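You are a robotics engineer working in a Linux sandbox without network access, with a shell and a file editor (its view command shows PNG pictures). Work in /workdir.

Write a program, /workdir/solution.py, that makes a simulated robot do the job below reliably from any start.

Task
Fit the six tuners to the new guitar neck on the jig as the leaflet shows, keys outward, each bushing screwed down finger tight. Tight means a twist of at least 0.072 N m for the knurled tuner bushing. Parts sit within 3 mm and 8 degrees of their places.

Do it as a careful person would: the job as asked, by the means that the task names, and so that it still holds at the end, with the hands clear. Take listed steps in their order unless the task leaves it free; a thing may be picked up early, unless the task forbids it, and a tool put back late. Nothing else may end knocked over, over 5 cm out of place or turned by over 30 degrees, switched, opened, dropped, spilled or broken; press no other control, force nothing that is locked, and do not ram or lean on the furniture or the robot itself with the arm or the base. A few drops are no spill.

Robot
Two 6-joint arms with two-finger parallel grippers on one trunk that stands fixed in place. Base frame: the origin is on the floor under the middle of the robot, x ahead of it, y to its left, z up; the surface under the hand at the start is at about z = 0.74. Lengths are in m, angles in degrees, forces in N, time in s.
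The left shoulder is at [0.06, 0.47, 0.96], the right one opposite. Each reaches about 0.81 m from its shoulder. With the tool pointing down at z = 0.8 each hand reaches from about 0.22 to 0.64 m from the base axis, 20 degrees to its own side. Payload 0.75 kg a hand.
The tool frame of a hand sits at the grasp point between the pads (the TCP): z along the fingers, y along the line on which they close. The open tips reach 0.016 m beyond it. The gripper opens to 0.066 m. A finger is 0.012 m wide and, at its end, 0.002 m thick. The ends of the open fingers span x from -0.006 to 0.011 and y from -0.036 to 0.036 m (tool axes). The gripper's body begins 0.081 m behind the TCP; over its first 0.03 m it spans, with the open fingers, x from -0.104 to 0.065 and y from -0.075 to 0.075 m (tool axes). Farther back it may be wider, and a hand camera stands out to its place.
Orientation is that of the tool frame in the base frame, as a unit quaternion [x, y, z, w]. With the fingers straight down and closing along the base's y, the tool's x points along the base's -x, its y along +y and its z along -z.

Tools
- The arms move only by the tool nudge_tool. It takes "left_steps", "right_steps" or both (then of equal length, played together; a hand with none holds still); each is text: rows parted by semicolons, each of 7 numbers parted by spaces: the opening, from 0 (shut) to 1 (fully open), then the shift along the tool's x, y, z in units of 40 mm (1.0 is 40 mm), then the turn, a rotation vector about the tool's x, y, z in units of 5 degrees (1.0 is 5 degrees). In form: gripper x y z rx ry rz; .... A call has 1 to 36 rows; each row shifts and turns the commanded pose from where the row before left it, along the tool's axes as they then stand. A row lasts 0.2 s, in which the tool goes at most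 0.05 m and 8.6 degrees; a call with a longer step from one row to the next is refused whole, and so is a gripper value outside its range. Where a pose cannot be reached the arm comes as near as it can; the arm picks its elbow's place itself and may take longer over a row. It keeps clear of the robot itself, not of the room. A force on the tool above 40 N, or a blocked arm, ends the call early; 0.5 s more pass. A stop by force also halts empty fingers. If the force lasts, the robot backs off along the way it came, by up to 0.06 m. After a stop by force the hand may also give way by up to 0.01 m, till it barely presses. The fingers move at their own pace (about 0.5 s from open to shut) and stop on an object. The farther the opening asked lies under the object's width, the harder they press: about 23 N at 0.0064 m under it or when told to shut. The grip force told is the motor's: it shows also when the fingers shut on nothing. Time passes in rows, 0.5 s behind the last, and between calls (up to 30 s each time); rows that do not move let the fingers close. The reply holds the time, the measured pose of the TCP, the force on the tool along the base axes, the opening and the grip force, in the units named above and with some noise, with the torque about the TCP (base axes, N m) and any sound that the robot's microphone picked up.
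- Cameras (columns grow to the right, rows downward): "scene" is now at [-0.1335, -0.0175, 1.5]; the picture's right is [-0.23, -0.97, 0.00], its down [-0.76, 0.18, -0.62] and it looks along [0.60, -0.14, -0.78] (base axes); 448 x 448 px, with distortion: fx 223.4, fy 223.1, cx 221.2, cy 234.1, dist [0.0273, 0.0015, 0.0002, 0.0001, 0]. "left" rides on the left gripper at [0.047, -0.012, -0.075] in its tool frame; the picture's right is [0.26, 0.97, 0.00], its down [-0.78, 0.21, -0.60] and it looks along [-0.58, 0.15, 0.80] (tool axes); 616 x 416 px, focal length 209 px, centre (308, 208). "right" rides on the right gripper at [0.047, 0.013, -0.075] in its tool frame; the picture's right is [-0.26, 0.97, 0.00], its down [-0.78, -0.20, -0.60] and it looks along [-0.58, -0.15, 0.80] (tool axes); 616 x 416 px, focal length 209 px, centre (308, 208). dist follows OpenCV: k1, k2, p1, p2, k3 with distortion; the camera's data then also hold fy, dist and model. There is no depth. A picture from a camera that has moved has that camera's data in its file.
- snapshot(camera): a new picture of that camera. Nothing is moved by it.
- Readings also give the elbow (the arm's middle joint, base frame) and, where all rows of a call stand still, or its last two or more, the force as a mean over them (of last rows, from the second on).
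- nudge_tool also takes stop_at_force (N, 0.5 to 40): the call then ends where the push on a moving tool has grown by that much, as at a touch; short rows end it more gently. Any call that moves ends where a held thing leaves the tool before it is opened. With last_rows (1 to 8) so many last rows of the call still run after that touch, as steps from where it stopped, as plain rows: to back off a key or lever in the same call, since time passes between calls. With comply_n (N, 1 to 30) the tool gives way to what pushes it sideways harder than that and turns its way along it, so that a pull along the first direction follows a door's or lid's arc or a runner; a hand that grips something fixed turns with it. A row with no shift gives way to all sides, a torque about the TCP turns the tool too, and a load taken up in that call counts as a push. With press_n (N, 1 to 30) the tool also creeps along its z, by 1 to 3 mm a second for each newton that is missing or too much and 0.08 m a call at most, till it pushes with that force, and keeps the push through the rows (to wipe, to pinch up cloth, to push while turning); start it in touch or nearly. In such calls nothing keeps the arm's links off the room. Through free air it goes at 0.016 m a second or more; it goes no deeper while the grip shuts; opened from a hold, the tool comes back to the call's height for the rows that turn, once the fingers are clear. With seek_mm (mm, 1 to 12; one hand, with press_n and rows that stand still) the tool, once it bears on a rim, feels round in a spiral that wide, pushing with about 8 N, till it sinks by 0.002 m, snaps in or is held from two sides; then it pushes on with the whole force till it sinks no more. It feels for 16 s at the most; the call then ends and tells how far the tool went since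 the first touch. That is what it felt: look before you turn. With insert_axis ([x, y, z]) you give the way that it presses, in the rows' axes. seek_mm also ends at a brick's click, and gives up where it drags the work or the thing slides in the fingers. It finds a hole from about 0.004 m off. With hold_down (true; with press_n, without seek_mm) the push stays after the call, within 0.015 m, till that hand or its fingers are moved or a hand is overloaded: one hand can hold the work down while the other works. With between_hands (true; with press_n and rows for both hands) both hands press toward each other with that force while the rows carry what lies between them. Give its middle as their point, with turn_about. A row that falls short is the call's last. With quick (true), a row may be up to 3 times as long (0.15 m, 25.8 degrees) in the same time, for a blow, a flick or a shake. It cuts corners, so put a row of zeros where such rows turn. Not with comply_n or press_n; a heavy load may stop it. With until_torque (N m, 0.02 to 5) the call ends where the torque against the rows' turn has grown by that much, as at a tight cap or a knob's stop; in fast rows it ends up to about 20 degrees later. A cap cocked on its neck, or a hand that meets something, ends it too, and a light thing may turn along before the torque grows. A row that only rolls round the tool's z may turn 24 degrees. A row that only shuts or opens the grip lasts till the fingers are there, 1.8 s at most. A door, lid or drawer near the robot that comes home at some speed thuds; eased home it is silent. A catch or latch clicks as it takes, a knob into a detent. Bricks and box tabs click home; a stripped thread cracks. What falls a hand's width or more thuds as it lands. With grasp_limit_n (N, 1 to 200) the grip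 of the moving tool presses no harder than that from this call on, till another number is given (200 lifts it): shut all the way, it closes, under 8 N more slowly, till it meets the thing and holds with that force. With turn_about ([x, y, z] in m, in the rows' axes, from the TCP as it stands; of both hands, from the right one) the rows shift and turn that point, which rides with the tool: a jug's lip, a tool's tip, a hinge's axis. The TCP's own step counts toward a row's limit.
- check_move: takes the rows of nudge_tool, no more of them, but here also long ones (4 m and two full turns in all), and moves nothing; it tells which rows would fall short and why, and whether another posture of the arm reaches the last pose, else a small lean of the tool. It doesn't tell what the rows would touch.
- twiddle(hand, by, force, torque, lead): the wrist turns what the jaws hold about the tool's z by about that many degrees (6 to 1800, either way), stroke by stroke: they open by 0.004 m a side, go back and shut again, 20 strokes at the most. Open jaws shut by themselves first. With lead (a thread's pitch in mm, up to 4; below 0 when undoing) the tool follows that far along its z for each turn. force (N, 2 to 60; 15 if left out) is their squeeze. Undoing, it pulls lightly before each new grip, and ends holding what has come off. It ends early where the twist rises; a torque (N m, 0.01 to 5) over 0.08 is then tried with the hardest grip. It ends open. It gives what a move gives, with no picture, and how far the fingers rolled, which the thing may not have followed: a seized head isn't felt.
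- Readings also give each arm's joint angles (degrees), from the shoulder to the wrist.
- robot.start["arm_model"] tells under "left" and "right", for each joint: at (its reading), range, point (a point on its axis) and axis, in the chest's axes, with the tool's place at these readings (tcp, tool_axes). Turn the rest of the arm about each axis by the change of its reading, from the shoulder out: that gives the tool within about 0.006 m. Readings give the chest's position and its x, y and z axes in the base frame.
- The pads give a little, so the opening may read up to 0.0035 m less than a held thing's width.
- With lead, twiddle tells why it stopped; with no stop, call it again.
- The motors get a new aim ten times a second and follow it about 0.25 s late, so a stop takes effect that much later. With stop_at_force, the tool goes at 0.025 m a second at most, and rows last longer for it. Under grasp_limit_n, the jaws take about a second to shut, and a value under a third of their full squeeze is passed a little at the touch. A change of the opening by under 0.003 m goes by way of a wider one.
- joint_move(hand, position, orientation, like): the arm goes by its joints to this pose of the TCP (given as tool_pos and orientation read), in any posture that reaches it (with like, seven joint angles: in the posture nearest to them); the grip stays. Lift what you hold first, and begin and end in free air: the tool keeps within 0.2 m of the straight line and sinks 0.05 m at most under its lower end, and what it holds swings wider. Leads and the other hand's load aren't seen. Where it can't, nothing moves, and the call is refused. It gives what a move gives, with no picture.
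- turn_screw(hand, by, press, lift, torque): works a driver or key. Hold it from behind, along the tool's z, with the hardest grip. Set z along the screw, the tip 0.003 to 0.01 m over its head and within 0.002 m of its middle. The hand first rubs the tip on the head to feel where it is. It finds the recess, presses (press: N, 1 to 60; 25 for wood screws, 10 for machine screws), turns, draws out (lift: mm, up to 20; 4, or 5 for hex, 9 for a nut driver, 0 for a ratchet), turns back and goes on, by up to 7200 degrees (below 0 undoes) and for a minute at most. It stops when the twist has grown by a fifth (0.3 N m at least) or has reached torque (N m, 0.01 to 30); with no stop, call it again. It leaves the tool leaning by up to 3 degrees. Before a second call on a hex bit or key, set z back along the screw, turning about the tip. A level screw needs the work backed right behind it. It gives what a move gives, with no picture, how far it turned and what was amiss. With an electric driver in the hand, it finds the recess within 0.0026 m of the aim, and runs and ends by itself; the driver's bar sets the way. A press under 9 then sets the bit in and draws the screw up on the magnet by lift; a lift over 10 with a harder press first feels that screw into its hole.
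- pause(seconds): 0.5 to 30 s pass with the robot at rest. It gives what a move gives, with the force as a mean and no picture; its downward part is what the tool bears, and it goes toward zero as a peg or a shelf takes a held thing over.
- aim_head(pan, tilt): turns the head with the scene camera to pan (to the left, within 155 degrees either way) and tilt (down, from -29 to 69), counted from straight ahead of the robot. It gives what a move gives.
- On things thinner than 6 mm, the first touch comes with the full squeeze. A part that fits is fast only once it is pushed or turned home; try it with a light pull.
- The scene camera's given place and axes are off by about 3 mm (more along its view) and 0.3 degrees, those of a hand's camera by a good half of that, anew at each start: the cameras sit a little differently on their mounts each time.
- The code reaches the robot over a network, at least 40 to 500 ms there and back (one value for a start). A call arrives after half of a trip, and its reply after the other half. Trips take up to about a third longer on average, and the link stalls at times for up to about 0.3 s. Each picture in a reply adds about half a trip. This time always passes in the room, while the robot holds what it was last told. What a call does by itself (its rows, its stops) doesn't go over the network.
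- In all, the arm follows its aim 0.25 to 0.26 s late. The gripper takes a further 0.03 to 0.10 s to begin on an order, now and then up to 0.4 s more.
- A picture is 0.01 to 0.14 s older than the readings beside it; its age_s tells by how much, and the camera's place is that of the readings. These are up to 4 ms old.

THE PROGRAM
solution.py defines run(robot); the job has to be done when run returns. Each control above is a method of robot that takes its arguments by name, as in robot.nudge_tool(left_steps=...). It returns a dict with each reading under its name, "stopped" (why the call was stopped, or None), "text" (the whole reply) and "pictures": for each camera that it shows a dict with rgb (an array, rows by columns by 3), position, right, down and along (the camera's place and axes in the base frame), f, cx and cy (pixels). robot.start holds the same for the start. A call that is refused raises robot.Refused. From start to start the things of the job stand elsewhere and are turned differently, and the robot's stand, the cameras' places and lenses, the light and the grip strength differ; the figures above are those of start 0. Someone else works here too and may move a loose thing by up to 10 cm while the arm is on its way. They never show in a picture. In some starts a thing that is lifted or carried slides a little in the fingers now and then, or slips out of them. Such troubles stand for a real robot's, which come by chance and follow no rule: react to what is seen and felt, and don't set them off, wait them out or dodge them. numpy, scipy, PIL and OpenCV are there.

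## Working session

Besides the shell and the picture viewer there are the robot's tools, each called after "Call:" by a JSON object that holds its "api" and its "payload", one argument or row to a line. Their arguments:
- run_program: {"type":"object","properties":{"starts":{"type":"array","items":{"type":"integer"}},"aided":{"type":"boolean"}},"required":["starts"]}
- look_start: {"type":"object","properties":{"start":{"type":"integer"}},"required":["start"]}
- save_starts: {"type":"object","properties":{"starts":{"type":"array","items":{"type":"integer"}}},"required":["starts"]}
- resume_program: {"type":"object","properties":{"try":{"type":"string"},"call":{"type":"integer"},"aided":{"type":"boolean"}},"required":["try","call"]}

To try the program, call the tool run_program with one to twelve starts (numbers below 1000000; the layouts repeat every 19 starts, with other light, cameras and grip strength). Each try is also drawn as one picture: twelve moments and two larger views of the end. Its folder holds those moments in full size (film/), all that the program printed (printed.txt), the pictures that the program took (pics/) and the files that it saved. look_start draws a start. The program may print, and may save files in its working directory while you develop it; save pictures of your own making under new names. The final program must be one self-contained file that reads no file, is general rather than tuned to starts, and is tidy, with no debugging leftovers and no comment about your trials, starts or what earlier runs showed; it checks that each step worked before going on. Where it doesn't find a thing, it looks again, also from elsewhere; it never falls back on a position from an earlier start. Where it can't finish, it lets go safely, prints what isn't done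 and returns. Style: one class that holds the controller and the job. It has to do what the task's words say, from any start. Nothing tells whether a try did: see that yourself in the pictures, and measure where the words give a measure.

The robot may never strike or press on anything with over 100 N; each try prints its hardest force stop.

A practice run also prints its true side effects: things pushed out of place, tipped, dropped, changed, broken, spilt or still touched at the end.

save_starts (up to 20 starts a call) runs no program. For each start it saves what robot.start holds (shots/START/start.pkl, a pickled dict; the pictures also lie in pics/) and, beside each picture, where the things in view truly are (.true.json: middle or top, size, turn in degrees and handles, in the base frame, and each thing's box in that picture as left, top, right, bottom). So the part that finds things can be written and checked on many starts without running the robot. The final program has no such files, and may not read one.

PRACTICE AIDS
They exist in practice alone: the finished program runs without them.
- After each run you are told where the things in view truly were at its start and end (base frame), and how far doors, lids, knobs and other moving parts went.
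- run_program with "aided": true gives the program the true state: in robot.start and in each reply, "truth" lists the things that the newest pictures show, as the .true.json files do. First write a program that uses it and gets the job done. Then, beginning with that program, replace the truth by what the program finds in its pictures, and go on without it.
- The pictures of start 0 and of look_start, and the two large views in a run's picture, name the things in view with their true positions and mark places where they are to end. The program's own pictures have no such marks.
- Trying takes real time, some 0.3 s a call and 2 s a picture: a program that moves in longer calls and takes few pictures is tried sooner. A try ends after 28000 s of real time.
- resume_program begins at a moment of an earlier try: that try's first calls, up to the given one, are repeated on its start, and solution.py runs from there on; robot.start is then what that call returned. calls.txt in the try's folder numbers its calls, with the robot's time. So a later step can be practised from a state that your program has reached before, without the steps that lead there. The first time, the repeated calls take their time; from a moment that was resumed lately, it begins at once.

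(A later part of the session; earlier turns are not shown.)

```bash
cd /workdir; cat src/e_move.py src/f_parts.py src/g_plan.py src/h_job.py
```

```text
    # ------------------------------------------------------------ moving

    def order(self, control, **arguments):
        self.reply = getattr(self.robot, control)(**arguments)
        return self.reply

    def play(self, hand, commands, opening=None, **options):
        """Sends commanded postures as rows, and tells whether they were played to their end."""
        arm = self.arms[hand]
        if opening is not None:
            arm.opening = min(opening, FULL_OPENING)
        poses = np.array([forward(hand, joints)[0] for joints in [arm.aim, *commands]])
        rows = [" ".join(f"{value:.6f}" for value in (arm.opening / FULL_OPENING, *step[:3, 3] / ROW_SHIFT,
                                                      *turn_vector(step[:3, :3]) / ROW_TURN))
                for step in inverse(poses[:-1]) @ poses[1:]]
        for first in range(0, len(rows), MOST_ROWS):
            reply = self.order("nudge_tool", **{hand + "_steps": ";".join(rows[first:first + MOST_ROWS])}, **options)
            if reply["stopped"] or "short" in reply["text"]:
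                self.lose_aim(hand)
                return False
        arm.aim = commands[-1]
        return True

    def lose_aim(self, hand):
        """Guesses the command after a call that has changed it in its own way."""
        arm, joints = self.arms[hand], self.joints(hand)
        arm.aim, arm.sure = joints - slack(hand, joints)[0] - arm.bias, False

    def jump(self, hand, joints):
        """Goes to a posture by a joint move, which also makes the command known again."""
        arm = self.arms[hand]
        arm.aim, arm.sure = joints - slack(hand, joints)[0] - arm.bias, True
        pose = forward(hand, arm.aim)[0]
        self.order("joint_move", hand=hand, position=pose[:3, 3].tolist(), orientation=quaternion(pose[:3, :3]).tolist(),
                   like=np.insert(arm.aim * JOINT_SIGNS[hand] / DEG, 2, 0).tolist())

    def follow(self, hand, postures, **options):
        """Moves through postures, commanding beyond each by what sag and friction take away."""
        if not np.isfinite(postures).all():
            raise Mishap("a pose is out of reach")
        arm, last, commands = self.arms[hand], self.joints(hand), []
        sag, friction = slack(hand, last)
        lead = (arm.aim - last + sag + arm.bias) / friction
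        for joints in postures:
            lead = np.clip(lead + (joints - last) / (0.05 * DEG), -1, 1)
            sag, friction = slack(hand, joints)
            commands += in_rows(hand, (commands or [arm.aim])[-1], joints - sag - arm.bias + lead * friction)
            last = joints
        return self.play(hand, commands, **options)

    def line(self, hand, start, goal, pace):
        """The postures along a straight line between two tool poses, a pace apart."""
        step = step_to(start, goal)
        count = int(max(np.linalg.norm(step[:3]) / pace, np.linalg.norm(step[3:]) / (6 * DEG))) + 1
        return [self.readings_for(hand, stepped(start, step * (k + 1) / count)) for k in range(count)]

    def glide(self, hand, goal, pace=20 * MM, **options):
        return self.follow(hand, self.line(hand, self.tool(hand), goal, pace), **options)

    def rise(self, hand, height, **options):
        return self.glide(hand, shifted(self.tool(hand), height * UP), **options)

    def grip(self, hand, opening, **options):
        """Moves the fingers alone and waits for them."""
        return self.play(hand, [self.arms[hand].aim] * 2, opening, **options)

    def arrive(self, hand, goal, run=8 * MM, **options):
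        """Comes down on a pose with every joint running steadily, and learns from the miss."""
        joints = self.readings_for(hand, goal)
        way = self.readings_for(hand, shifted(goal, run * UP)) - joints
        way = np.copysign(np.maximum(abs(way), 0.25 * DEG), way)
        done = self.follow(hand, [joints + share * way for share in (1, 1, 0.67, 0.33, 0)], **options)
        miss = self.tool(hand)[:3, 3] - goal[:3, 3]
        if done and self.arms[hand].sure:
            self.arms[hand].bias[:3] += np.clip(0.7 * np.linalg.solve(jacobian(hand, joints)[:3, :3], miss), -0.5 * DEG, 0.5 * DEG)
        return miss

    def settle(self, hand, goal, tolerance, **options):
        """Arrives at a pose again and again, till it is met closely enough."""
        for _ in range(4):
            if np.linalg.norm(self.arrive(hand, goal, **options) * (1, 1, 0.5)) < tolerance:
                break

    def lowest(self, hand, tool):
        """The height of the lowest point of a hand and of what it holds."""
        held, corners = self.arms[hand].held, [GRIPPERS[hand].corners, finger_shape(self.arms[hand].opening).corners]
        if held:
            corners.append(carry(held.grip, SHAPES[held.kind].corners))
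        return carry(tool, np.vstack(corners))[:, 2].min()

    def aloft(self, hand, tool):
        """A tool pose raised, if need be, above everything on the table."""
        return shifted(tool, max(SAFE_HEIGHT - self.lowest(hand, tool), 0) * UP)

    def travel(self, hand, goal, opening=None):
        """Goes up, across and down to a tool pose; the other arm makes way first."""
        other = HANDS[hand == "left"]
        if not self.arms[other].parked and not self.arms[other].watching:
            self.park(other)
        self.arms[hand].parked = False
        self.cross(hand, goal, opening)

    def cross(self, hand, goal, opening=None):
        held = self.arms[hand].held
        for _ in range(3):
            if not self.arms[hand].sure:
                self.glide(hand, self.aloft(hand, self.tool(hand)))
                self.jump(hand, self.joints(hand))
            start = self.tool(hand)
            up, over = self.aloft(hand, start), self.aloft(hand, goal)
            postures = self.line(hand, start, up, 30 * MM)
            for joints in in_rows(hand, postures[-1], self.readings_for(hand, over), 0.85):
                tool = self.tool_at(hand, joints)[0]
                lift = max(SAFE_HEIGHT - self.lowest(hand, tool), 0) / distance(tool[:2, 3], SHOULDER[hand][:2])
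                postures.append(joints - [0, lift, 0, 0, 0, 0])
            if self.follow(hand, postures + self.line(hand, over, goal, 20 * MM), opening=opening):
                return
            if held:
                self.check_hold(hand)
        raise Mishap("the way is blocked")

    def park(self, hand):
        self.cross(hand, frame(leaning(0, 0), SHOULDER[hand] + PARKING))
        self.arms[hand].parked, self.arms[hand].watching = True, False

    def check_hold(self, hand):
        """Makes sure that the fingers still hold something."""
        if self.reply[hand + "_width"] < 0.5 * self.arms[hand].held.width:
            raise Mishap(f"the {self.arms[hand].held.kind} has slipped out")

    # ------------------------------------------------------------ the small parts

    def place_of(self, part):
        """Where a part is now, be it loose, held or fitted."""
        for hand, arm in self.arms.items():
            if arm.held is part:
                return self.tool(hand) @ part.grip
        return part.pose if part.seat is None else self.seat_pose(part.kind, part.seat)

    def seat_pose(self, kind, seat):
        """Where a tuner or a bushing belongs."""
        x, y = POCKETS[seat]
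        height = JIG_TOP if kind == "tuner" else JIG_TOP + HOUSING_TOP + HEAD_TOP - 4 - SLEEVE_TOP
        return self.pose("jig") @ frame(about(2, np.pi * (x < 0)), np.array([x, y, height]) * MM)

    def screen(self, view, part):
        """The pixels in which the fingers or nearer parts hide a part."""
        hidden, eye = view.hidden.copy(), view.pose[:3, 3]
        for other in self.parts:
            if other is not part and distance(self.place_of(other)[:3, 3], eye) < distance(self.place_of(part)[:3, 3], eye):
                paint(hidden, view, SHAPES[other.kind].blocks, self.place_of(other), 1, grow=1)
        return hidden

    def match_part(self, view, kind, pose, spread, hidden):
        """The pose of a part, within a covariance, that fits a view best; its covariance and its fit."""
        body = SHAPES[kind]
        edges = outline(body, carry(inverse(pose), view.pose[:3, 3]))
        step = hunt(view, self.maps(view), edge_directions(view, edges, pose), carry(pose, edges.points),
                    pose[:3, 3], spread, self.generator)
        return max((fit_shape(view, body, pose, spread, hidden, reaches, start)
                    for start, reaches in ((step, (3, 2, 2)), (0 * step, (5, 3, 2, 2)))), key=lambda result: result[2])

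    def refit(self, view, part):
        """Measures a lying part anew, and tells how well it fits."""
        level = tilt(part.pose) < 4 * DEG or tilt(part.pose) > 176 * DEG
        spread = looseness((2, 2, 0.7), (0.5, 0.5, 4) if level else (3, 3, 4))
        pose, _, fit = self.match_part(view, part.kind, part.pose, spread, self.screen(view, part))
        if fit > PART_FIT:
            part.pose = pose
        return fit

    def measure_grip(self, hand, view, doubt):
        """Measures how a part sits in the fingers, which hold its axis between them."""
        part = self.arms[hand].held
        pinch, axis = carry(part.grip, PINCH_POINT[part.kind]), part.grip[:3, 2]
        flat = unit(axis * (1, 0, 1))
        grip = shifted(swung(part.grip, np.cross(axis, flat), pinch), (0, -pinch[1], 0))
        pose = view.tool @ grip
        axes = view.tool[:3, :3] @ np.c_[np.cross((0, 1, 0), flat), (0, 1, 0), flat]
        spread = looseness((doubt, 0.25, doubt), (1, 2.5 * doubt, 2.5 * doubt), axes, pose[:3, :3] @ PINCH_POINT[part.kind])
        pose, _, fit = self.match_part(view, part.kind, pose, spread, view.hidden)
        if fit > PART_FIT:
            part.grip = inverse(view.tool) @ pose
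        return fit

    # ------------------------------------------------------------ planning

    def terrain(self, without=None):
        """A map of the heights of all that stands on the table, a millimetre to a cell."""
        things = [(SHAPES[name], self.pose(name)) for name in LANDMARKS if without != name] + [(SHAPES["stand"], self.stand)]
        things += [(SHAPES[part.kind], self.place_of(part)) for part in self.parts if part is not without]
        things.append((SHAPES["leaflet"], self.pose("jig")))
        heights = np.full(MAP_SIZE, TABLE, np.float32)
        for corners in sorted((carry(pose, item.corners) for body, pose in things for item in body.blocks),
                              key=lambda corners: corners[:, 2].max()):
            cv2.fillConvexPoly(heights, cv2.convexHull(cells(corners)[:, ::-1].copy()), float(corners[:, 2].max()))
        return cv2.dilate(heights, np.ones((4, 4)))

    def rough_readings(self, hand, tools):
        errors = self.state[SLOTS[hand]]
        return backward(hand, shifted(tools, -errors[FRAME_TERMS][:3])) - errors[:6]

    def strain(self, hand, tools):
        """How awkward tool poses are for an arm; endless where it cannot take them."""
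        costs = np.full(tools.shape[:-2], np.inf)
        lean = np.pi - tilt(tools)
        likely = lean < 62 * DEG
        joints = self.rough_readings(hand, tools[likely])
        room = np.minimum(leeway(joints), leeway(self.rough_readings(hand, shifted(tools[likely], 0.05 * UP))))
        awkward = (0.5 * (lean[likely] / (45 * DEG)) ** 2 + np.exp(-room / (4 * DEG)) + 0.15 * (joints[:, 5] / np.pi * 2) ** 2
                   + 0.5 * np.maximum(tools[likely][:, 2, 0], 0) + 4 * tools[likely][:, 2, 1] ** 2)
        costs[likely] = np.where(room > 0, awkward, np.inf)
        return costs

    def tightness(self, hand, tools, opening, terrain):
        """How near tool poses bring a hand to the terrain; endless where it would touch."""
        points, margins = hand_points(hand, opening)
        costs = np.zeros(len(tools))
        for first in range(0, len(tools), 200):
            places = carry(tools[first:first + 200], points)
            gaps = (places[..., 2] - terrain[tuple(np.moveaxis(cells(places), -1, 0))] - margins).min(1)
            costs[first:first + 200] = np.where(gaps > -0.3 * MM, 0.7 * np.exp(-abs(gaps) / (3 * MM)), np.inf)
        return costs

    def ease(self, kind, pose, grasps, terrain=None):
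        """For each hand and grasp, the cost of its best turn at a part's pose, and which turn that is."""
        tools = pose @ grasps
        costs = np.array([self.strain(hand, tools) for hand in HANDS])
        for hand, row in zip(HANDS, costs):
            able = np.isfinite(row)
            if terrain is not None and able.any():
                row[able] += self.tightness(hand, tools[able], PINCH_WIDTH[kind] + GRIP_MARGIN, terrain)
        return costs.min(2), costs.argmin(2)

    def stops(self, kind, terrain, lying):
        """Poses in which a part can be set down on the way, on clear and level spots."""
        size = np.ones((2 * 42 + 1,) * 2)
        level = cv2.dilate(terrain, size) - cv2.erode(terrain, size) < 0.5 * MM
        spots = carry(self.pose("board"), lattice(np.arange(-0.15, 0.17, 0.01), np.arange(-0.25, 0.14, 0.01), [0]))
        spots = spots[level[tuple(cells(spots).T)] & (terrain[tuple(cells(spots).T)] < TABLE + (BOARD_TOP + 1) * MM)]
        spots[:, 2] = terrain[tuple(cells(spots).T)]
        spots = sorted(spots, key=lambda spot: max(distance(spot[:2], SHOULDER[hand][:2]) for hand in HANDS))
        chosen = []
        for spot in spots:
            if len(chosen) < 6 and all(distance(spot, other) > 0.045 for other in chosen):
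                chosen.append(spot)
        turns = frame(about(2, np.arange(24) * 15 * DEG))
        rests = turns if kind == "tuner" else turns[:1]
        if lying:
            rests = np.vstack([rests, turns @ LYING[kind]])
        return np.array([shifted(rest, spot) for spot in chosen for rest in rests]).reshape(-1, 4, 4)

    def route(self, part, goal, holder=None):
        """The first leg of the easiest way to bring a part to its goal: hand, grasp, and where to set it down."""
        kind, terrain = part.kind, self.terrain(part)
        grasps, extra = GRASPS[kind].poses, GRASPS[kind].costs
        if holder:
            own = frame(about(2, np.arange(grasps.shape[1]) * 15 * DEG)) @ inverse(part.grip)
            grasps, extra = np.vstack([grasps, own[None]]), np.r_[extra, 0]
            first, turns = np.full((2, len(grasps)), np.inf), np.zeros((2, len(grasps)), int)
            first[HANDS.index(holder), -1] = 0
        else:
            first, turns = self.ease(kind, part.pose, grasps, terrain)
        poses, tables, checked = [goal], [self.ease(kind, goal, grasps, terrain)[0]], {0}
        if (first + tables[0] + extra).min() > EASY_ROUTE:
            poses += list(self.stops(kind, terrain, lying=not holder and tilt(part.pose) > 60 * DEG or holder is not None))
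            tables += [self.ease(kind, pose, grasps)[0] for pose in poses[1:]]
        tables = np.array(tables).reshape(len(poses), -1)
        extra, first = np.tile(extra, 2), first.ravel()
        while True:
            remaining = np.r_[0, np.full(len(poses) - 1, np.inf)]
            for _ in range(4):
                onward = (tables + remaining[:, None]).min(0) + extra
                remaining[1:] = (tables[1:] + onward).min(1) + REGRASP
            if not np.isfinite((first + onward).min()):
                raise Mishap(f"a {kind} cannot be brought to its place from where it lies")
            choice = lead = np.argmin(first + onward)
            way = [np.argmin(tables[:, choice] + remaining)]
            while way[-1] and len(way) < 5:
                choice = np.argmin(tables[way[-1]] + onward)
                way.append(np.argmin(tables[:, choice] + remaining))
            if checked.issuperset(way):
                side, index = divmod(lead, len(grasps))
                turn_there = self.ease(kind, poses[way[0]], grasps[index:index + 1], terrain)[1][side, 0]
                return Record(hand=HANDS[side], grasp=grasps[index, turns[side, index]], final=way[0] == 0, legs=len(way),
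                              pose=poses[way[0]], tool=poses[way[0]] @ grasps[index, turn_there], cost=(first + onward).min())
            for stop in set(way) - checked:
                tables[stop] = self.ease(kind, poses[stop], grasps, terrain)[0].ravel()
                checked.add(stop)

    def vantage(self, hand, target, reach, sight=-UP, heading=None):
        """The easiest tool pose from which a hand's camera sees a point from a distance, about along a sight line."""
        spot = carry(self.arms[hand].mount, reach * unit(np.array([0, -0.55, 1])))
        headings, leans = lattice(np.arange(-180, 180, 15) * DEG, np.arange(-30, 61, 10) * DEG).T
        tools = frame(leaning(headings, leans), target) @ frame(origin=-spot)
        lines = unit(target - carry(tools, self.arms[hand].mount[:3, 3]))
        costs = self.strain(hand, tools) + 8 * (1 - lines @ unit(sight))
        if heading is not None:
            costs += 2 * (1 - np.cos(headings - heading))
        able = np.isfinite(costs)
        costs[able] += self.tightness(hand, shifted(tools[able], -12 * MM * UP), self.arms[hand].opening, self.terrain(self.arms[hand].held))
        return tools[costs.argmin()] if np.isfinite(costs.min()) else None

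    def look_at(self, hand, target, reach, sight=-UP, heading=None):
        tool = self.vantage(hand, target, reach, sight, heading)
        if tool is None:
            return None
        self.travel(hand, tool, FULL_OPENING)
        return self.look(hand)

    # ------------------------------------------------------------ the job

    def get_bearings(self):
        """Finds the jig, the board and the neck, and calibrates both arms on them."""
        for hand in HANDS:
            self.jump(hand, backward(hand, frame(leaning(0, 0), SHOULDER[hand] + PARKING)))
            self.arms[hand].parked = True
        self.find_landmarks()
        views = []
        for hand, name, spot, reach, heading in (
                ("right", "jig", (-70, 130), 0.36, 0), ("right", "jig", (0, 215), 0.2, 50), ("right", "neck", (0, -230), 0.26, -30),
                ("right", "board", (-70, -100), 0.24, 70),
                ("left", "board", (0, -60), 0.38, 0), ("left", "jig", (0, 215), 0.24, -50), ("left", "board", (90, -10), 0.26, 0),
                ("left", "board", (0, 90), 0.26, 60), ("left", "board", (-100, 20), 0.26, 0), ("left", "board", (-30, -90), 0.26, -70)):
            view = self.look_at(hand, carry(self.pose(name), np.r_[spot, 10] * MM), reach, heading=heading * DEG)
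            views += [view] if view else []
        return views

    def pick(self, hand, part, grasp):
        """Takes a part from where it lies and measures how it sits in the fingers."""
        arm, width = self.arms[hand], PINCH_WIDTH[part.kind]
        self.settle(hand, shifted(part.pose @ grasp, 9 * MM * UP), 1.2 * MM, opening=width + GRIP_MARGIN)
        self.arrive(hand, part.pose @ grasp, 5 * MM)
        part.grip = inverse(self.tool(hand)) @ part.pose
        self.grip(hand, 0)
        part.width, part.seat, arm.held = width, None, part
        self.rise(hand, 22 * MM)
        self.check_hold(hand)
        self.measure_grip(hand, self.look(hand), 2)

    def release(self, hand):
        part = self.arms[hand].held
        part.pose, self.arms[hand].held = self.place_of(part), None
        self.grip(hand, part.width + GRIP_MARGIN)
        self.rise(hand, 30 * MM)

    def fetch(self, part, goal):
        """Brings a part into a hand that can take it to its goal, setting it down on the way as needed."""
        while True:
            leg = self.route(part, goal)
            tool = part.pose @ leg.grasp
            self.travel(leg.hand, shifted(tool, 25 * MM * (UP - tool[:3, 2])), FULL_OPENING)
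            self.refit(self.look(leg.hand), part)
            self.pick(leg.hand, part, leg.grasp)
            leg = self.route(part, goal, leg.hand)
            if leg.final:
                return leg
            self.travel(leg.hand, shifted(leg.tool, 12 * MM * UP))
            self.measure_grip(leg.hand, self.look(leg.hand), 1)
            self.arrive(leg.hand, shifted(leg.tool, -1 * MM * UP))
            self.release(leg.hand)
            part.pose = leg.pose
```

```bash
cd /workdir; cat dev/harness.py dev/x1.py dev/util.py dev/show.py tools/build.py; ls runs runs/009*
```

```text
import os, pickle, time, traceback, copy
np.set_printoptions(precision=2, suppress=True, linewidth=200)
KIND={'machine head tuner':'tuner','knurled tuner bushing':'bushing','tuner jig':'jig','tuner board':'board','new guitar neck':'neck'}
def tpose(t):
    k=KIND[t['name']]; R=about(2,(t['yaw']+90)*DEG); c=np.array(t['centre'],float)
    if k=='tuner': return frame(R,c-R@[.0135,0,0]+[0,0,t['foot_top_z'][0]-c[2]])
    return frame(R,[c[0],c[1],t['foot_top_z'][0]])
def fmt(s): return '(%s | %s)'%(' '.join('%.1f'%(x/MM) for x in s[:3]),' '.join('%.1f'%(x/DEG) for x in s[3:]))
def brief(a):
    if isinstance(a,Record) and hasattr(a,'kind'): return '%s@%s'%(a.kind,np.round(a.pose[:3,3]/MM).astype(int))
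    if isinstance(a,np.ndarray) and a.shape==(4,4): return '%s/%.0f'%(np.round(a[:3,3]/MM).astype(int),180-tilt(a)/DEG)
    if isinstance(a,np.ndarray) and a.shape==(3,): return str(np.round(a/MM,1))
    if isinstance(a,Record) and hasattr(a,'legs'): return 'leg(%s n%d c%.1f %s)'%(a.hand,a.legs,a.cost,brief(a.tool))
    if isinstance(a,Record) and hasattr(a,'image'): return 'view%d'%a.number
    if isinstance(a,(float,np.floating)): return '%.4g'%a
    if isinstance(a,(tuple,list)): return '['+' '.join(map(brief,a[:6]))+']'
    return str(a)[:60]
class Spy:
    def __init__(s,robot,dev): s.r=robot; s.dev=dev; s.start=robot.start; s.Refused=robot.Refused
    def __getattr__(s,name):
        def f(**k):
            d=s.dev; d.calls+=1; r=getattr(s.r,name)(**k)
            if 'truth' in r and name=='snapshot': d.truth=r['truth']
            if 't' in r: d.t=r['t']
            if name!='snapshot':
                h='left' if 'left_steps' in k or k.get('hand')=='left' else 'right'
                extra=[l for l in r['text'].split('\n') if not l.startswith(('left','right','chest','t:','head'))]
                if r['stopped'] or extra: d.note('  !',name,r['stopped'],*extra)
                d.replies.append((d.calls,name,k,{a:b for a,b in r.items() if a not in('pictures','truth','text')}))
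            return r
        return f
class Dev(TunerFitter):
    TRACE=()
    def __init__(s,robot):
        s.calls=0; s.t=0; s.views=[]; s.replies=[]; s.truth=robot.start.get('truth'); s.depth=0; s.npic=0; s.folder=os.getcwd()
        s.logf=open('log.txt','w'); super().__init__(Spy(robot,s))
    def note(s,*a): print('%4d %6.1f'%(s.calls,s.t),' '*s.depth,*a,file=s.logf,flush=True)
    def snapshot(s,camera):
        v=super().snapshot(camera); s.npic+=1; v.number=s.npic; s.flush(); s.last=v; return v
    def flush(s):
        v=getattr(s,'last',None)
        if v is not None:
            s.views.append(dict(number=v.number,camera=v.camera,pose=v.pose,tool=getattr(v,'tool',None),focal=v.focal,centre=v.centre,call=s.calls,
                width=s.reply.get(v.camera+'_width'),joints=getattr(v,'joints',None),truth=getattr(v,'truth',None),**getattr(v,'then',{})))
        s.last=None
    def mark(s,v):
        v.truth=s.truth; v.then=dict(marks={n:s.pose(n) for n in s.origins},parts=[(p.kind,s.place_of(p),p.seat) for p in s.parts],agreement=dict(getattr(v,'agreement',{})),
                    held=[i for i,p in enumerate(s.parts) if any(a.held is p for a in s.arms.values())])
    def order(s,control,**k):
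        if getattr(s,'last',None) is not None and not hasattr(s.last,'then'): s.mark(s.last)
        return super().order(control,**k)
    def look(s,camera):
        t=time.process_time(); v=super().look(camera); s.note('look',v.number,camera,' '.join('%s%.2f'%(n[0],a) for n,a in v.agreement.items()),'%.1fs'%(time.process_time()-t)); return v
    def checkpoint(s,tag):
        pickle.dump({k:v for k,v in vars(s).items() if k not in('robot','logf','views','replies','last','folder','npic','reply')},open('ck_%s.pkl'%tag,'wb')); s.note('CHECKPOINT',tag,'call',s.calls)
    def restore(s,path):
        vars(s).update(pickle.load(open(path,'rb'))); s.depth=0
    def finish(s):
        if getattr(s,'last',None) is not None and not hasattr(s.last,'then'): s.mark(s.last)
        s.flush(); pickle.dump(dict(views=s.views,replies=s.replies),open('views.pkl','wb'))
    def true_part(s,kind,near):
        c=[t for t in s.truth or [] if KIND.get(t['name'])==kind]
        return min(c,key=lambda t:distance(t['centre'],near)) if c else None
def traced(name):
    inner=getattr(TunerFitter,name)
    def f(s,*a,**k):
        quiet=name in('arrive','refit','measure_grip','route','grip')
        if not quiet: s.note(name,*map(brief,a))
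        s.depth+=1
        try: r=inner(s,*a,**k)
        except Mishap as e: s.note('MISHAP',e); raise
        finally: s.depth-=1
        if quiet:
            more=''
            if name=='measure_grip': g=s.arms[a[0]].held; more='pinch %s axis %s'%(brief(carry(g.grip,PINCH_POINT[g.kind])),g.grip[:3,2].round(3)*100)
            if name=='grip': more='width %.1f force %.1f'%(s.reply[a[0]+'_width']/MM,s.reply[a[0]+'_finger_force'])
            s.note(name,*map(brief,a),'->',brief(r),more)
        return r
    setattr(Dev,name,f)
for _n in 'arrive refit measure_grip route grip pick release fetch park'.split():
    if hasattr(TunerFitter,_n): traced(_n)
def run(robot):
    d=Dev(robot)
    try: experiment(d)
    except Exception: d.note(traceback.format_exc()); print(traceback.format_exc()[-400:])
    finally: d.finish()
def truth_parts(d):
    seen={}
    for v in d.views+[dict(truth=d.truth)]:
        for t in v['truth'] or []:
            if KIND.get(t['name']) in('tuner','bushing'): seen[tuple(np.round(t['centre'],2))]=t
    for t in seen.values():
        P=tpose(t)
        if t['tilt']>170: P=P@frame(about(0,np.pi),[0,0,.015])
        if all(distance(p.pose[:3,3],P[:3,3])>.01 for p in d.parts): d.parts.append(Record(kind=KIND[t['name']],pose=P,seat=None,tilt=t['tilt']))
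def experiment(d):
    d.get_bearings(); truth_parts(d); d.checkpoint('survey')
    d.note([ (n,d.pose(n)[:3,3]*1000) for n in LANDMARKS])
    tuners=[p for p in d.parts if p.kind=='tuner' and p.tilt<3]
    for seat in range(3):
        part=tuners[seat]
        leg=d.fetch(part,d.seat_pose('tuner',seat)); h=leg.hand
        goal=lambda z: shifted(d.seat_pose('tuner',seat)@inverse(part.grip),z*MM*UP)
        rel=lambda: fmt(step_to(d.seat_pose('tuner',seat),d.place_of(part)))
        d.travel(h,goal(14))
        for k in range(5):
            d.measure_grip(h,d.look(h),1); d.note('HOVER',rel())
            d.settle(h,goal(7),0.7*MM); d.note('SETTLED',rel())
            d.glide(h,goal(-4),2.5*MM); d.note('PRESSED',rel(),d.reply[h+'_force'])
            d.doubt('jig',.3*MM,.05*DEG)
            d.measure_grip(h,d.look(h),1); d.note('SEEN',rel(),d.true_part('tuner',d.place_of(part)[:3,3]))
            if (d.place_of(part)-d.seat_pose('tuner',seat))[2,3]<1.3*MM: break
            d.glide(h,goal(12))
        d.release(h); part.seat=seat
        d.look(h); d.note('AFTER',d.true_part('tuner',d.place_of(part)[:3,3]))
from sol import *
import sol,pickle,json,time
np.set_printoptions(precision=3,suppress=True,linewidth=200)
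KIND={'machine head tuner':'tuner','knurled tuner bushing':'bushing','tuner jig':'jig','tuner board':'board','new guitar neck':'neck'}
def truth0(k):
    out={}
    for f in ('scene','left','right'):
        for t in json.load(open(f'/workdir/shots/{k}/pics/000_{f}.true.json'))['things']: out[(t['name'],tuple(t['centre']))]=t
    return list(out.values())
def tpose(t):
    k=KIND[t['name']]; R=about(2,(t['yaw']+90)*DEG); c=np.array(t['centre'],float)
    if k in('jig','board'):
        if R[1,1]<0: R=R@about(2,np.pi)
        return frame(R,[c[0],c[1],TABLE])
    if k=='neck':
        if R[1,1]<0: R=R@about(2,np.pi)
        return frame(R,c+R@[0,.2703,0]+[0,0,t['foot_top_z'][0]-c[2]])
    if k=='tuner': return frame(R,c-R@[.0135,0,0]+[0,0,t['foot_top_z'][0]-c[2]])
    return frame(R,[c[0],c[1],t['foot_top_z'][0]])
def fmt(s): return '(%s mm | %s deg)'%(' '.join('%.1f'%(x/MM) for x in s[:3]),' '.join('%.2f'%(x/DEG) for x in s[3:]))
def draw(view,items,scale=2,crop=None):
    im=cv2.resize(view.image.clip(0,255).astype(np.uint8),None,fx=scale,fy=scale,interpolation=cv2.INTER_CUBIC)
    for body,pose,col in items:
        e=outline(body,carry(inverse(pose),view.pose[:3,3])); px=project(view,carry(pose,e.points)); ok=shows(view,px) if col!=(0,255,255) else shows(view,px,0*view.hidden)
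        for u in (px[ok]+.5)*scale-.5: cv2.circle(im,(int(u[0]*8),int(u[1]*8)),6,col,-1,shift=3)
    if crop is not None:
        c,h=crop; x,y=((np.array(c)+.5)*scale).astype(int); h=int(h*scale)
        im=cv2.copyMakeBorder(im,2*h,2*h,2*h,2*h,cv2.BORDER_CONSTANT); x=np.clip(x,-h,im.shape[1]-3*h); y=np.clip(y,-h,im.shape[0]-3*h); im=im[y+h:y+3*h,x+h:x+3*h]
    return im
def grid(ims,cols,out='/tmp/m.png'):
    h=max(i.shape[0] for i in ims);w=max(i.shape[1] for i in ims)
    W=np.zeros((h*((len(ims)+cols-1)//cols),w*cols,3),np.uint8)
    for k,i in enumerate(ims): W[k//cols*h:k//cols*h+i.shape[0],k%cols*w:k%cols*w+i.shape[1]]=i
    cv2.imwrite(out,W[...,::-1])
class Fake:
    def __init__(s,start): s.start=start; s.now=start
    def snapshot(s,camera): return s.now
import glob
class Run:
    def __init__(s,run):
        s.D=pickle.load(open(f'/workdir/runs/{run}/views.pkl','rb')); s.views={v['number']:v for v in s.D['views']}; s.replies=s.D['replies']
        s.files=sorted((f for f in glob.glob(f'/workdir/runs/{run}/pics/*.png') if not f.split('/')[-1].startswith('000')),key=lambda f:int(f.split('/')[-1].split('_')[0]))
        s.files=s.files[len(s.files)-len(s.views):] if len(s.files)>len(s.views) else s.files
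    def view(s,n,grow=4):
        d=s.views[n]; im=cv2.imread(s.files[n-1])[...,::-1].astype(np.float32)
        v=Record(image=im,hidden=np.zeros(im.shape[:2],np.uint8),**d)
        if v.camera in HANDS: v.fingers=finger_shape(v.width); paint(v.hidden,v,v.fingers.blocks,v.tool,1,grow=grow)
        return v
    def show(s,n,scale=2,crop=None,plain=False):
        v=s.view(n); items=[]
        if not plain and hasattr(v,'marks'):
            items=[(SHAPES[k],p,(255,0,255)) for k,p in v.marks.items()]+[(SHAPES[k],p,(0,255,0) if i in v.held else (255,0,0)) for i,(k,p,seat) in enumerate(v.parts)]
        im=draw(v,items,scale,crop); cv2.putText(im,str(n),(4,16),0,.6,(255,255,0),2); return im
from util import *
import sys
# show.py run cols scale crop(x,y,h or -) n1 n2p ...   (p: plain)
R=Run(sys.argv[1]); cols=int(sys.argv[2]); sc=float(sys.argv[3]); c=sys.argv[4]
ims=[]
for a in sys.argv[5:]:
    im=R.show(int(a.rstrip('p')),sc,None,a.endswith('p'))
    if c!='-':
        x0,y0,x1,y1=(int(int(x)*sc) for x in c.split(',')); im=im[y0:y1,x0:x1].copy(); cv2.putText(im,a,(4,16),0,.6,(255,255,0),2)
    ims.append(im)
grid(ims,cols)
"""build.py [harness.py]: joins src/*.py into solution.py (and dev/sol.py for offline tests)."""
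import glob,sys,os
text=''.join(open(f).read() for f in sorted(glob.glob('/workdir/src/[a-z]_*.py')))
open('/workdir/dev/sol.py','w').write(text)
if len(sys.argv)>1:
    if sys.argv[1]!='final':
        for f in sys.argv[1:]: text+='\n\n'+open(f).read()
    compile(text,'solution.py','exec')
    open('/workdir/solution.py','w').write(text)
print(len(text.split('\n')),'lines')
runs:
002_start0
003_start0
004_start1
004_start12
004_start6
004_start7
005_start0
005_start16
005_start9
006_start0
006_start16
006_start6
006_start9
007_start0
007_start1
007_start2
007_start3
007_start4
008_start7
009_start14
009_start26
009_start7

runs/009_start14:
calls.txt
ck_survey.pkl
film
film.png
log.txt
pics
printed.txt
solution.py
views.pkl

runs/009_start26:
calls.txt
ck_survey.pkl
film
film.png
log.txt
pics
printed.txt
solution.py
views.pkl

runs/009_start7:
calls.txt
ck_survey.pkl
film
film.png
log.txt
pics
printed.txt
solution.py
views.pkl
```

View /workdir/runs/009_start7/film.png

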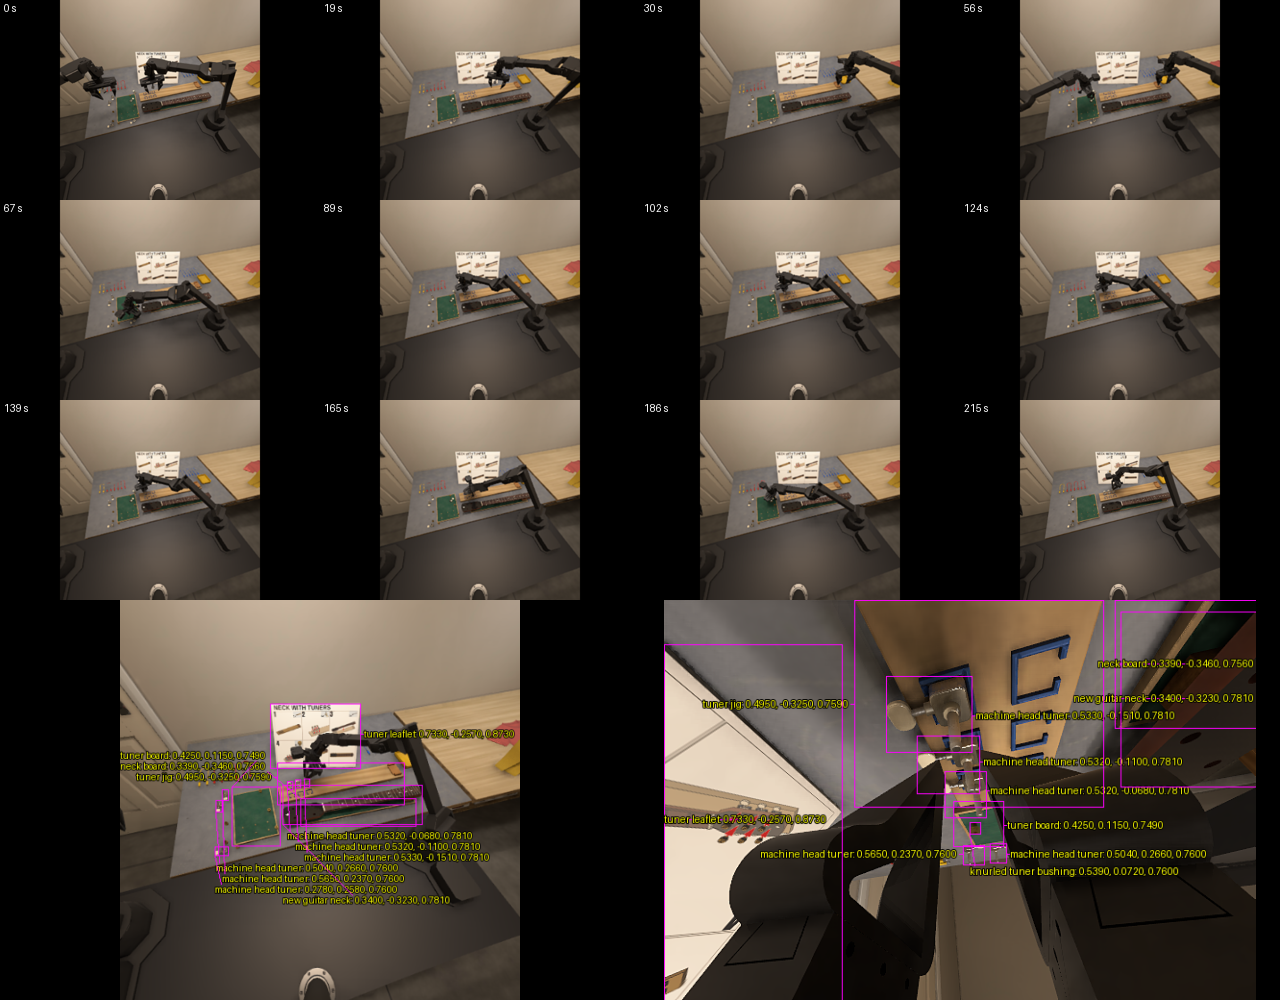

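```bash
cd /workdir; cut -c1-220 runs/009_start7/log.txt | head -90; cat runs/009_start7/printed.txt | head; python - <<'E'
import json
for t in json.load(open('/workdir/shots/7/pics/000_scene.true.json'))['things']: print(t)
E
```

```text
   5    9.1  look 2 right j0.89 n0.82 b0.99 0.7s
   7   13.2  look 3 right j0.81 b1.00 0.3s
   9   18.1  look 4 right j0.78 n0.90 0.6s
  11   24.1  look 5 right b0.97 j0.80 n0.84 0.1s
  11   24.1  park right
  14   33.9  look 6 left b0.95 j0.82 n0.76 0.5s
  16   37.8  look 7 left j0.75 n0.63 b0.87 0.7s
  18   42.2  look 8 left b0.98 j0.75 0.5s
  20   46.8  look 9 left b0.99 0.4s
  22   51.1  look 10 left b0.96 n0.89 0.1s
  24   55.7  look 11 left j0.81 b0.95 n0.80 0.2s
  24   55.7  CHECKPOINT survey call 24
  24   55.7  [('jig', array([ 493.1 , -326.72,  740.  ])), ('board', array([424.88, 114.5 , 740.  ])), ('neck', array([351.62, -54.25, 767.  ]))]
  24   55.7  fetch tuner@[272  71 740] [518 -70 760]/180
  24   55.7   route tuner@[272  71 740] [518 -70 760]/180 -> leg(right n1 c0.3 [520 -69 797]/10) 
  24   55.7   park left
  27   66.8   look 12 right b0.99 0.1s
  27   66.8   refit view12 tuner@[272  72 738] -> 0.6387 
  27   66.8   pick right tuner@[272  72 738] [ 2  0 37]/10
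  28   69.9    arrive right [271  74 784]/10 -> [-0.3 -0.9 -0.9] 
  29   71.8    arrive right [271  74 775]/10 0.005 -> [-0.8  1.  -0.1] 
  30   73.5    grip right 0 -> True width 4.6 force 33.3
  32   74.9    look 13 right b0.99 0.1s
  32   74.9    measure_grip right view13 2 -> 0.7897 pinch [ 4.8 -0.   5.3] axis [-19.6   0.6 -98.1]
  32   74.9   route tuner@[272  72 738] [518 -70 760]/180 right -> leg(right n1 c0.1 [522 -69 794]/11) 
  34   81.5  look 14 right j0.65 b0.85 0.5s
  34   81.5  measure_grip right view14 1 -> 0.8034 pinch [ 5.6 -0.   4.7] axis [-17.1  -0.1 -98.5]
  34   81.5  HOVER (-0.6 -2.4 13.6 | 1.5 -1.6 -0.3)
  35   84.7  arrive right [523 -68 801]/10 -> [-0.4 -2.8 -1. ] 
  36   86.6  arrive right [523 -68 801]/10 -> [-0.2  0.4 -1.8] 
  37   88.6  arrive right [523 -68 801]/10 -> [ 0.7  0.1 -1.7] 
  38   90.6  arrive right [523 -68 801]/10 -> [-0.   0.   2.7] 
  38   90.6  SETTLED (-0.1 0.2 9.7 | 0.4 0.1 -0.0)
  39   93.0  PRESSED (1.2 1.0 5.0 | 0.5 -0.3 0.0) [8.0, 6.4, 15.2]
  40   93.0  look 15 right j0.68 b0.92 0.2s
  40   93.0  measure_grip right view15 1 -> 0.831 pinch [6.3 0.1 4. ] axis [-16.   -0.  -98.7]
  40   93.0  SEEN (0.4 0.8 5.5 | 0.7 -0.8 0.9) {'name': 'machine head tuner', 'centre': [0.533, -0.067, 0.785], 'size': [0.022, 0.047, 0.04], 'yaw': -90.0, 'tilt': 1, 'foot_top_z': [0.764, 0.805]}
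  42   95.1  look 16 right j0.74 b0.97 0.1s
  42   95.1  measure_grip right view16 1 -> 0.8564 pinch [6.3 0.  3.8] axis [-16.2  -0.2 -98.7]
  42   95.1  HOVER (0.2 1.0 11.8 | 0.2 0.0 0.0)
  43   98.0  arrive right [524 -67 800]/9 -> [0.2 0.  0.4] 
  43   98.0  SETTLED (0.3 0.2 7.4 | 0.2 -0.1 -0.0)
  44  100.0  PRESSED (0.6 0.9 5.7 | 0.1 -0.4 -0.0) [-23.5, -21.0, 11.3]
  45  100.0  look 17 right j0.69 b0.92 0.1s
  45  100.0  measure_grip right view17 1 -> 0.8873 pinch [6.1 0.2 3.8] axis [-17.3   0.4 -98.5]
  45  100.0  SEEN (0.3 0.8 5.7 | -0.4 0.2 0.2) {'name': 'machine head tuner', 'centre': [0.534, -0.067, 0.785], 'size': [0.022, 0.047, 0.04], 'yaw': -90.0, 'tilt': 2, 'foot_top_z': [0.764, 0.806]}
  47  102.2  look 18 right j0.74 b0.96 0.1s
  47  102.2  measure_grip right view18 1 -> 0.8484 pinch [6.3 0.1 3.8] axis [-16.5  -0.2 -98.6]
  47  102.2  HOVER (0.8 1.7 11.5 | 0.6 -0.4 -0.1)
  48  105.0  arrive right [524 -67 800]/10 -> [-1.1  0.1 -1.3] 
  49  107.0  arrive right [524 -67 800]/10 -> [-0.5  0.5 -0.1] 
  50  109.0  arrive right [524 -67 800]/10 -> [-0.3  0.4 -1.7] 
  51  111.0  arrive right [524 -67 800]/10 -> [-0.6 -0.  -2.3] 
  51  111.0  SETTLED (-0.7 -0.0 4.7 | 0.0 0.1 0.0)
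  52  112.7  PRESSED (0.2 0.7 2.3 | 0.2 -0.2 0.0) [2.1, 3.2, 8.1]
  53  112.7  look 19 right j0.73 b0.97 0.1s
  53  112.7  measure_grip right view19 1 -> 0.8999 pinch [6.2 0.1 3.6] axis [-16.9  -0.  -98.6]
  53  112.7  SEEN (0.2 0.6 2.4 | 0.1 0.0 0.1) {'name': 'machine head tuner', 'centre': [0.533, -0.067, 0.781], 'size': [0.022, 0.047, 0.04], 'yaw': -90.0, 'tilt': 2, 'foot_top_z': [0.76, 0.802]}
  55  114.7  look 20 right j0.72 b0.98 0.1s
  55  114.7  measure_grip right view20 1 -> 0.854 pinch [6.1 0.1 3.7] axis [-17.3  -0.1 -98.5]
  55  114.7  HOVER (1.2 1.0 17.5 | 0.6 -0.5 0.2)
  56  117.6  arrive right [524 -67 800]/10 -> [-0.8 -0.6  0.9] 
  57  119.5  arrive right [524 -67 800]/10 -> [ 1.4 -0.1  3.2] 
  58  121.5  arrive right [524 -67 800]/10 -> [ 0.1 -0.8  0. ] 
  59  123.4  arrive right [524 -67 800]/10 -> [2.3 1.4 0.3] 
  59  123.4  SETTLED (2.4 1.7 7.3 | 0.5 -0.1 -0.2)
  60  125.5  PRESSED (3.7 3.1 6.3 | 0.9 -0.8 0.0) [-0.6, -1.2, 12.4]
  61  125.5  look 21 right j0.72 b0.96 0.2s
  61  125.5  measure_grip right view21 1 -> 0.8681 pinch [6.1 0.2 3.7] axis [-17.1   0.3 -98.5]
  61  125.5  SEEN (3.8 2.9 6.3 | 0.7 -1.0 -0.0) {'name': 'machine head tuner', 'centre': [0.536, -0.065, 0.786], 'size': [0.022, 0.047, 0.04], 'yaw': -90.0, 'tilt': 0, 'foot_top_z': [0.765, 0.806]}
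  63  127.5  look 22 right j0.73 b0.99 0.1s
  63  127.5  measure_grip right view22 1 -> 0.8438 pinch [6.3 0.  3.8] axis [-16.3  -0.4 -98.7]
  63  127.5  HOVER (-0.9 0.1 10.5 | 0.3 -0.2 0.0)
  64  130.3  arrive right [524 -67 800]/9 -> [-0.7 -0.6  3.9] 
  65  132.4  arrive right [524 -67 800]/9 -> [-0.7 -0.6 -2.1] 
  66  134.3  arrive right [524 -67 800]/9 -> [-0.4 -0.4 -3.2] 
  67  136.3  arrive right [524 -67 800]/9 -> [0.8 2.5 0.7] 
  67  136.3  SETTLED (0.9 2.6 7.7 | 0.2 -0.2 -0.1)
  68  138.4  PRESSED (2.8 4.2 6.1 | 0.8 -1.0 0.5) [12.2, 12.6, 12.8]
  69  138.4  look 23 right j0.72 b0.96 0.1s
  69  138.4  measure_grip right view23 1 -> 0.8527 pinch [6.2 0.2 3.5] axis [-16.9   0.  -98.6]
  69  138.4  SEEN (2.7 4.1 6.5 | 0.5 -0.7 0.6) {'name': 'machine head tuner', 'centre': [0.536, -0.063, 0.786], 'size': [0.022, 0.047, 0.04], 'yaw': -89.0, 'tilt': 1, 'foot_top_z': [0.765, 0.806]}
  70  140.6  release right
  71  142.2   grip right 0.0186 -> True width 18.5 force 0.0
  73  143.6  look 24 right j0.77 b0.97 0.2s
  73  143.6  AFTER {'name': 'machine head tuner', 'centre': [0.532, -0.068, 0.781], 'size': [0.022, 0.047, 0.04], 'yaw': -91.0, 'tilt': 0, 'foot_top_z': [0.761, 0.802]}
  73  143.6  fetch tuner@[576  23 740] [ 519 -110  760]/180
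  73  143.6   route tuner@[576  23 740] [ 519 -110  760]/180 -> leg(right n1 c1.5 [ 516 -111  797]/41) 
  75  147.3   look 25 right b0.99 0.1s
  75  147.3   refit view25 tuner@[577  23 739] -> 0.73 
{'name': 'machine head tuner', 'centre': [0.267, 0.084, 0.76], 'size': [0.022, 0.047, 0.04], 'yaw': 22.0, 'tilt': 0, 'foot_top_z': [0.74, 0.781], 'box': [156, 265, 170, 278]}
{'name': 'machine head tuner', 'centre': [0.589, 0.028, 0.76], 'size': [0.022, 0.047, 0.04], 'yaw': -69.0, 'tilt': 0, 'foot_top_z': [0.74, 0.781], 'box': [163, 202, 171, 210]}
{'name': 'machine head tuner', 'centre': [0.485, 0.063, 0.772], 'size': [0.022, 0.047, 0.04], 'yaw': -133.0, 'tilt': 0, 'foot_top_z': [0.752, 0.793], 'box': [156, 219, 166, 229]}
{'name': 'machine head tuner', 'centre': [0.504, 0.266, 0.76], 'size': [0.022, 0.047, 0.04], 'yaw': 75.0, 'tilt': 0, 'foot_top_z': [0.74, 0.781], 'box': [107, 224, 115, 237]}
{'name': 'machine head tuner', 'centre': [0.565, 0.237, 0.76], 'size': [0.022, 0.047, 0.04], 'yaw': 92.0, 'tilt': 0, 'foot_top_z': [0.74, 0.781], 'box': [114, 212, 121, 224]}
{'name': 'machine head tuner', 'centre': [0.278, 0.258, 0.76], 'size': [0.022, 0.047, 0.04], 'yaw': 3.0, 'tilt': 0, 'foot_top_z': [0.74, 0.781], 'box': [106, 276, 121, 286]}
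{'name': 'new guitar neck', 'centre': [0.34, -0.323, 0.781], 'size': [0.635, 0.082, 0.028], 'yaw': -93.0, 'tilt': 0, 'foot_top_z': [0.767, 0.795], 'box': [182, 207, 339, 251]}
{'name': 'knurled tuner bushing', 'centre': [0.539, 0.072, 0.76], 'size': [0.015, 0.015, 0.015], 'yaw': -8.0, 'tilt': 0, 'foot_top_z': [0.752, 0.767]}
{'name': 'knurled tuner bushing', 'centre': [0.319, 0.029, 0.76], 'size': [0.015, 0.015, 0.015], 'yaw': -15.0, 'tilt': 0, 'foot_top_z': [0.752, 0.767]}
{'name': 'knurled tuner bushing', 'centre': [0.416, 0.047, 0.76], 'size': [0.015, 0.015, 0.015], 'yaw': 56.0, 'tilt': 0, 'foot_top_z': [0.752, 0.767]}
{'name': 'knurled tuner bushing', 'centre': [0.317, 0.239, 0.747], 'size': [0.015, 0.015, 0.015], 'yaw': -51.0, 'tilt': 180, 'foot_top_z': [0.74, 0.755]}
{'name': 'knurled tuner bushing', 'centre': [0.28, 0.194, 0.748], 'size': [0.015, 0.015, 0.015], 'yaw': 53.0, 'tilt': 0, 'foot_top_z': [0.74, 0.755]}
{'name': 'knurled tuner bushing', 'centre': [0.407, 0.236, 0.747], 'size': [0.015, 0.015, 0.015], 'yaw': 47.0, 'tilt': 180, 'foot_top_z': [0.74, 0.755]}
{'name': 'tuner board', 'centre': [0.425, 0.115, 0.749], 'size': [0.18, 0.27, 0.019], 'yaw': -90.0, 'tilt': 0, 'foot_top_z': [0.74, 0.759], 'box': [125, 209, 179, 275]}
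{'name': 'neck board', 'centre': [0.339, -0.346, 0.756], 'size': [0.54, 0.084, 0.032], 'yaw': -93.0, 'tilt': 0, 'foot_top_z': [0.74, 0.772], 'box': [202, 222, 331, 253]}
{'name': 'tuner jig', 'centre': [0.495, -0.325, 0.759], 'size': [0.63, 0.1, 0.037], 'yaw': -90.0, 'tilt': 0, 'foot_top_z': [0.74, 0.777], 'box': [176, 182, 318, 229]}
```

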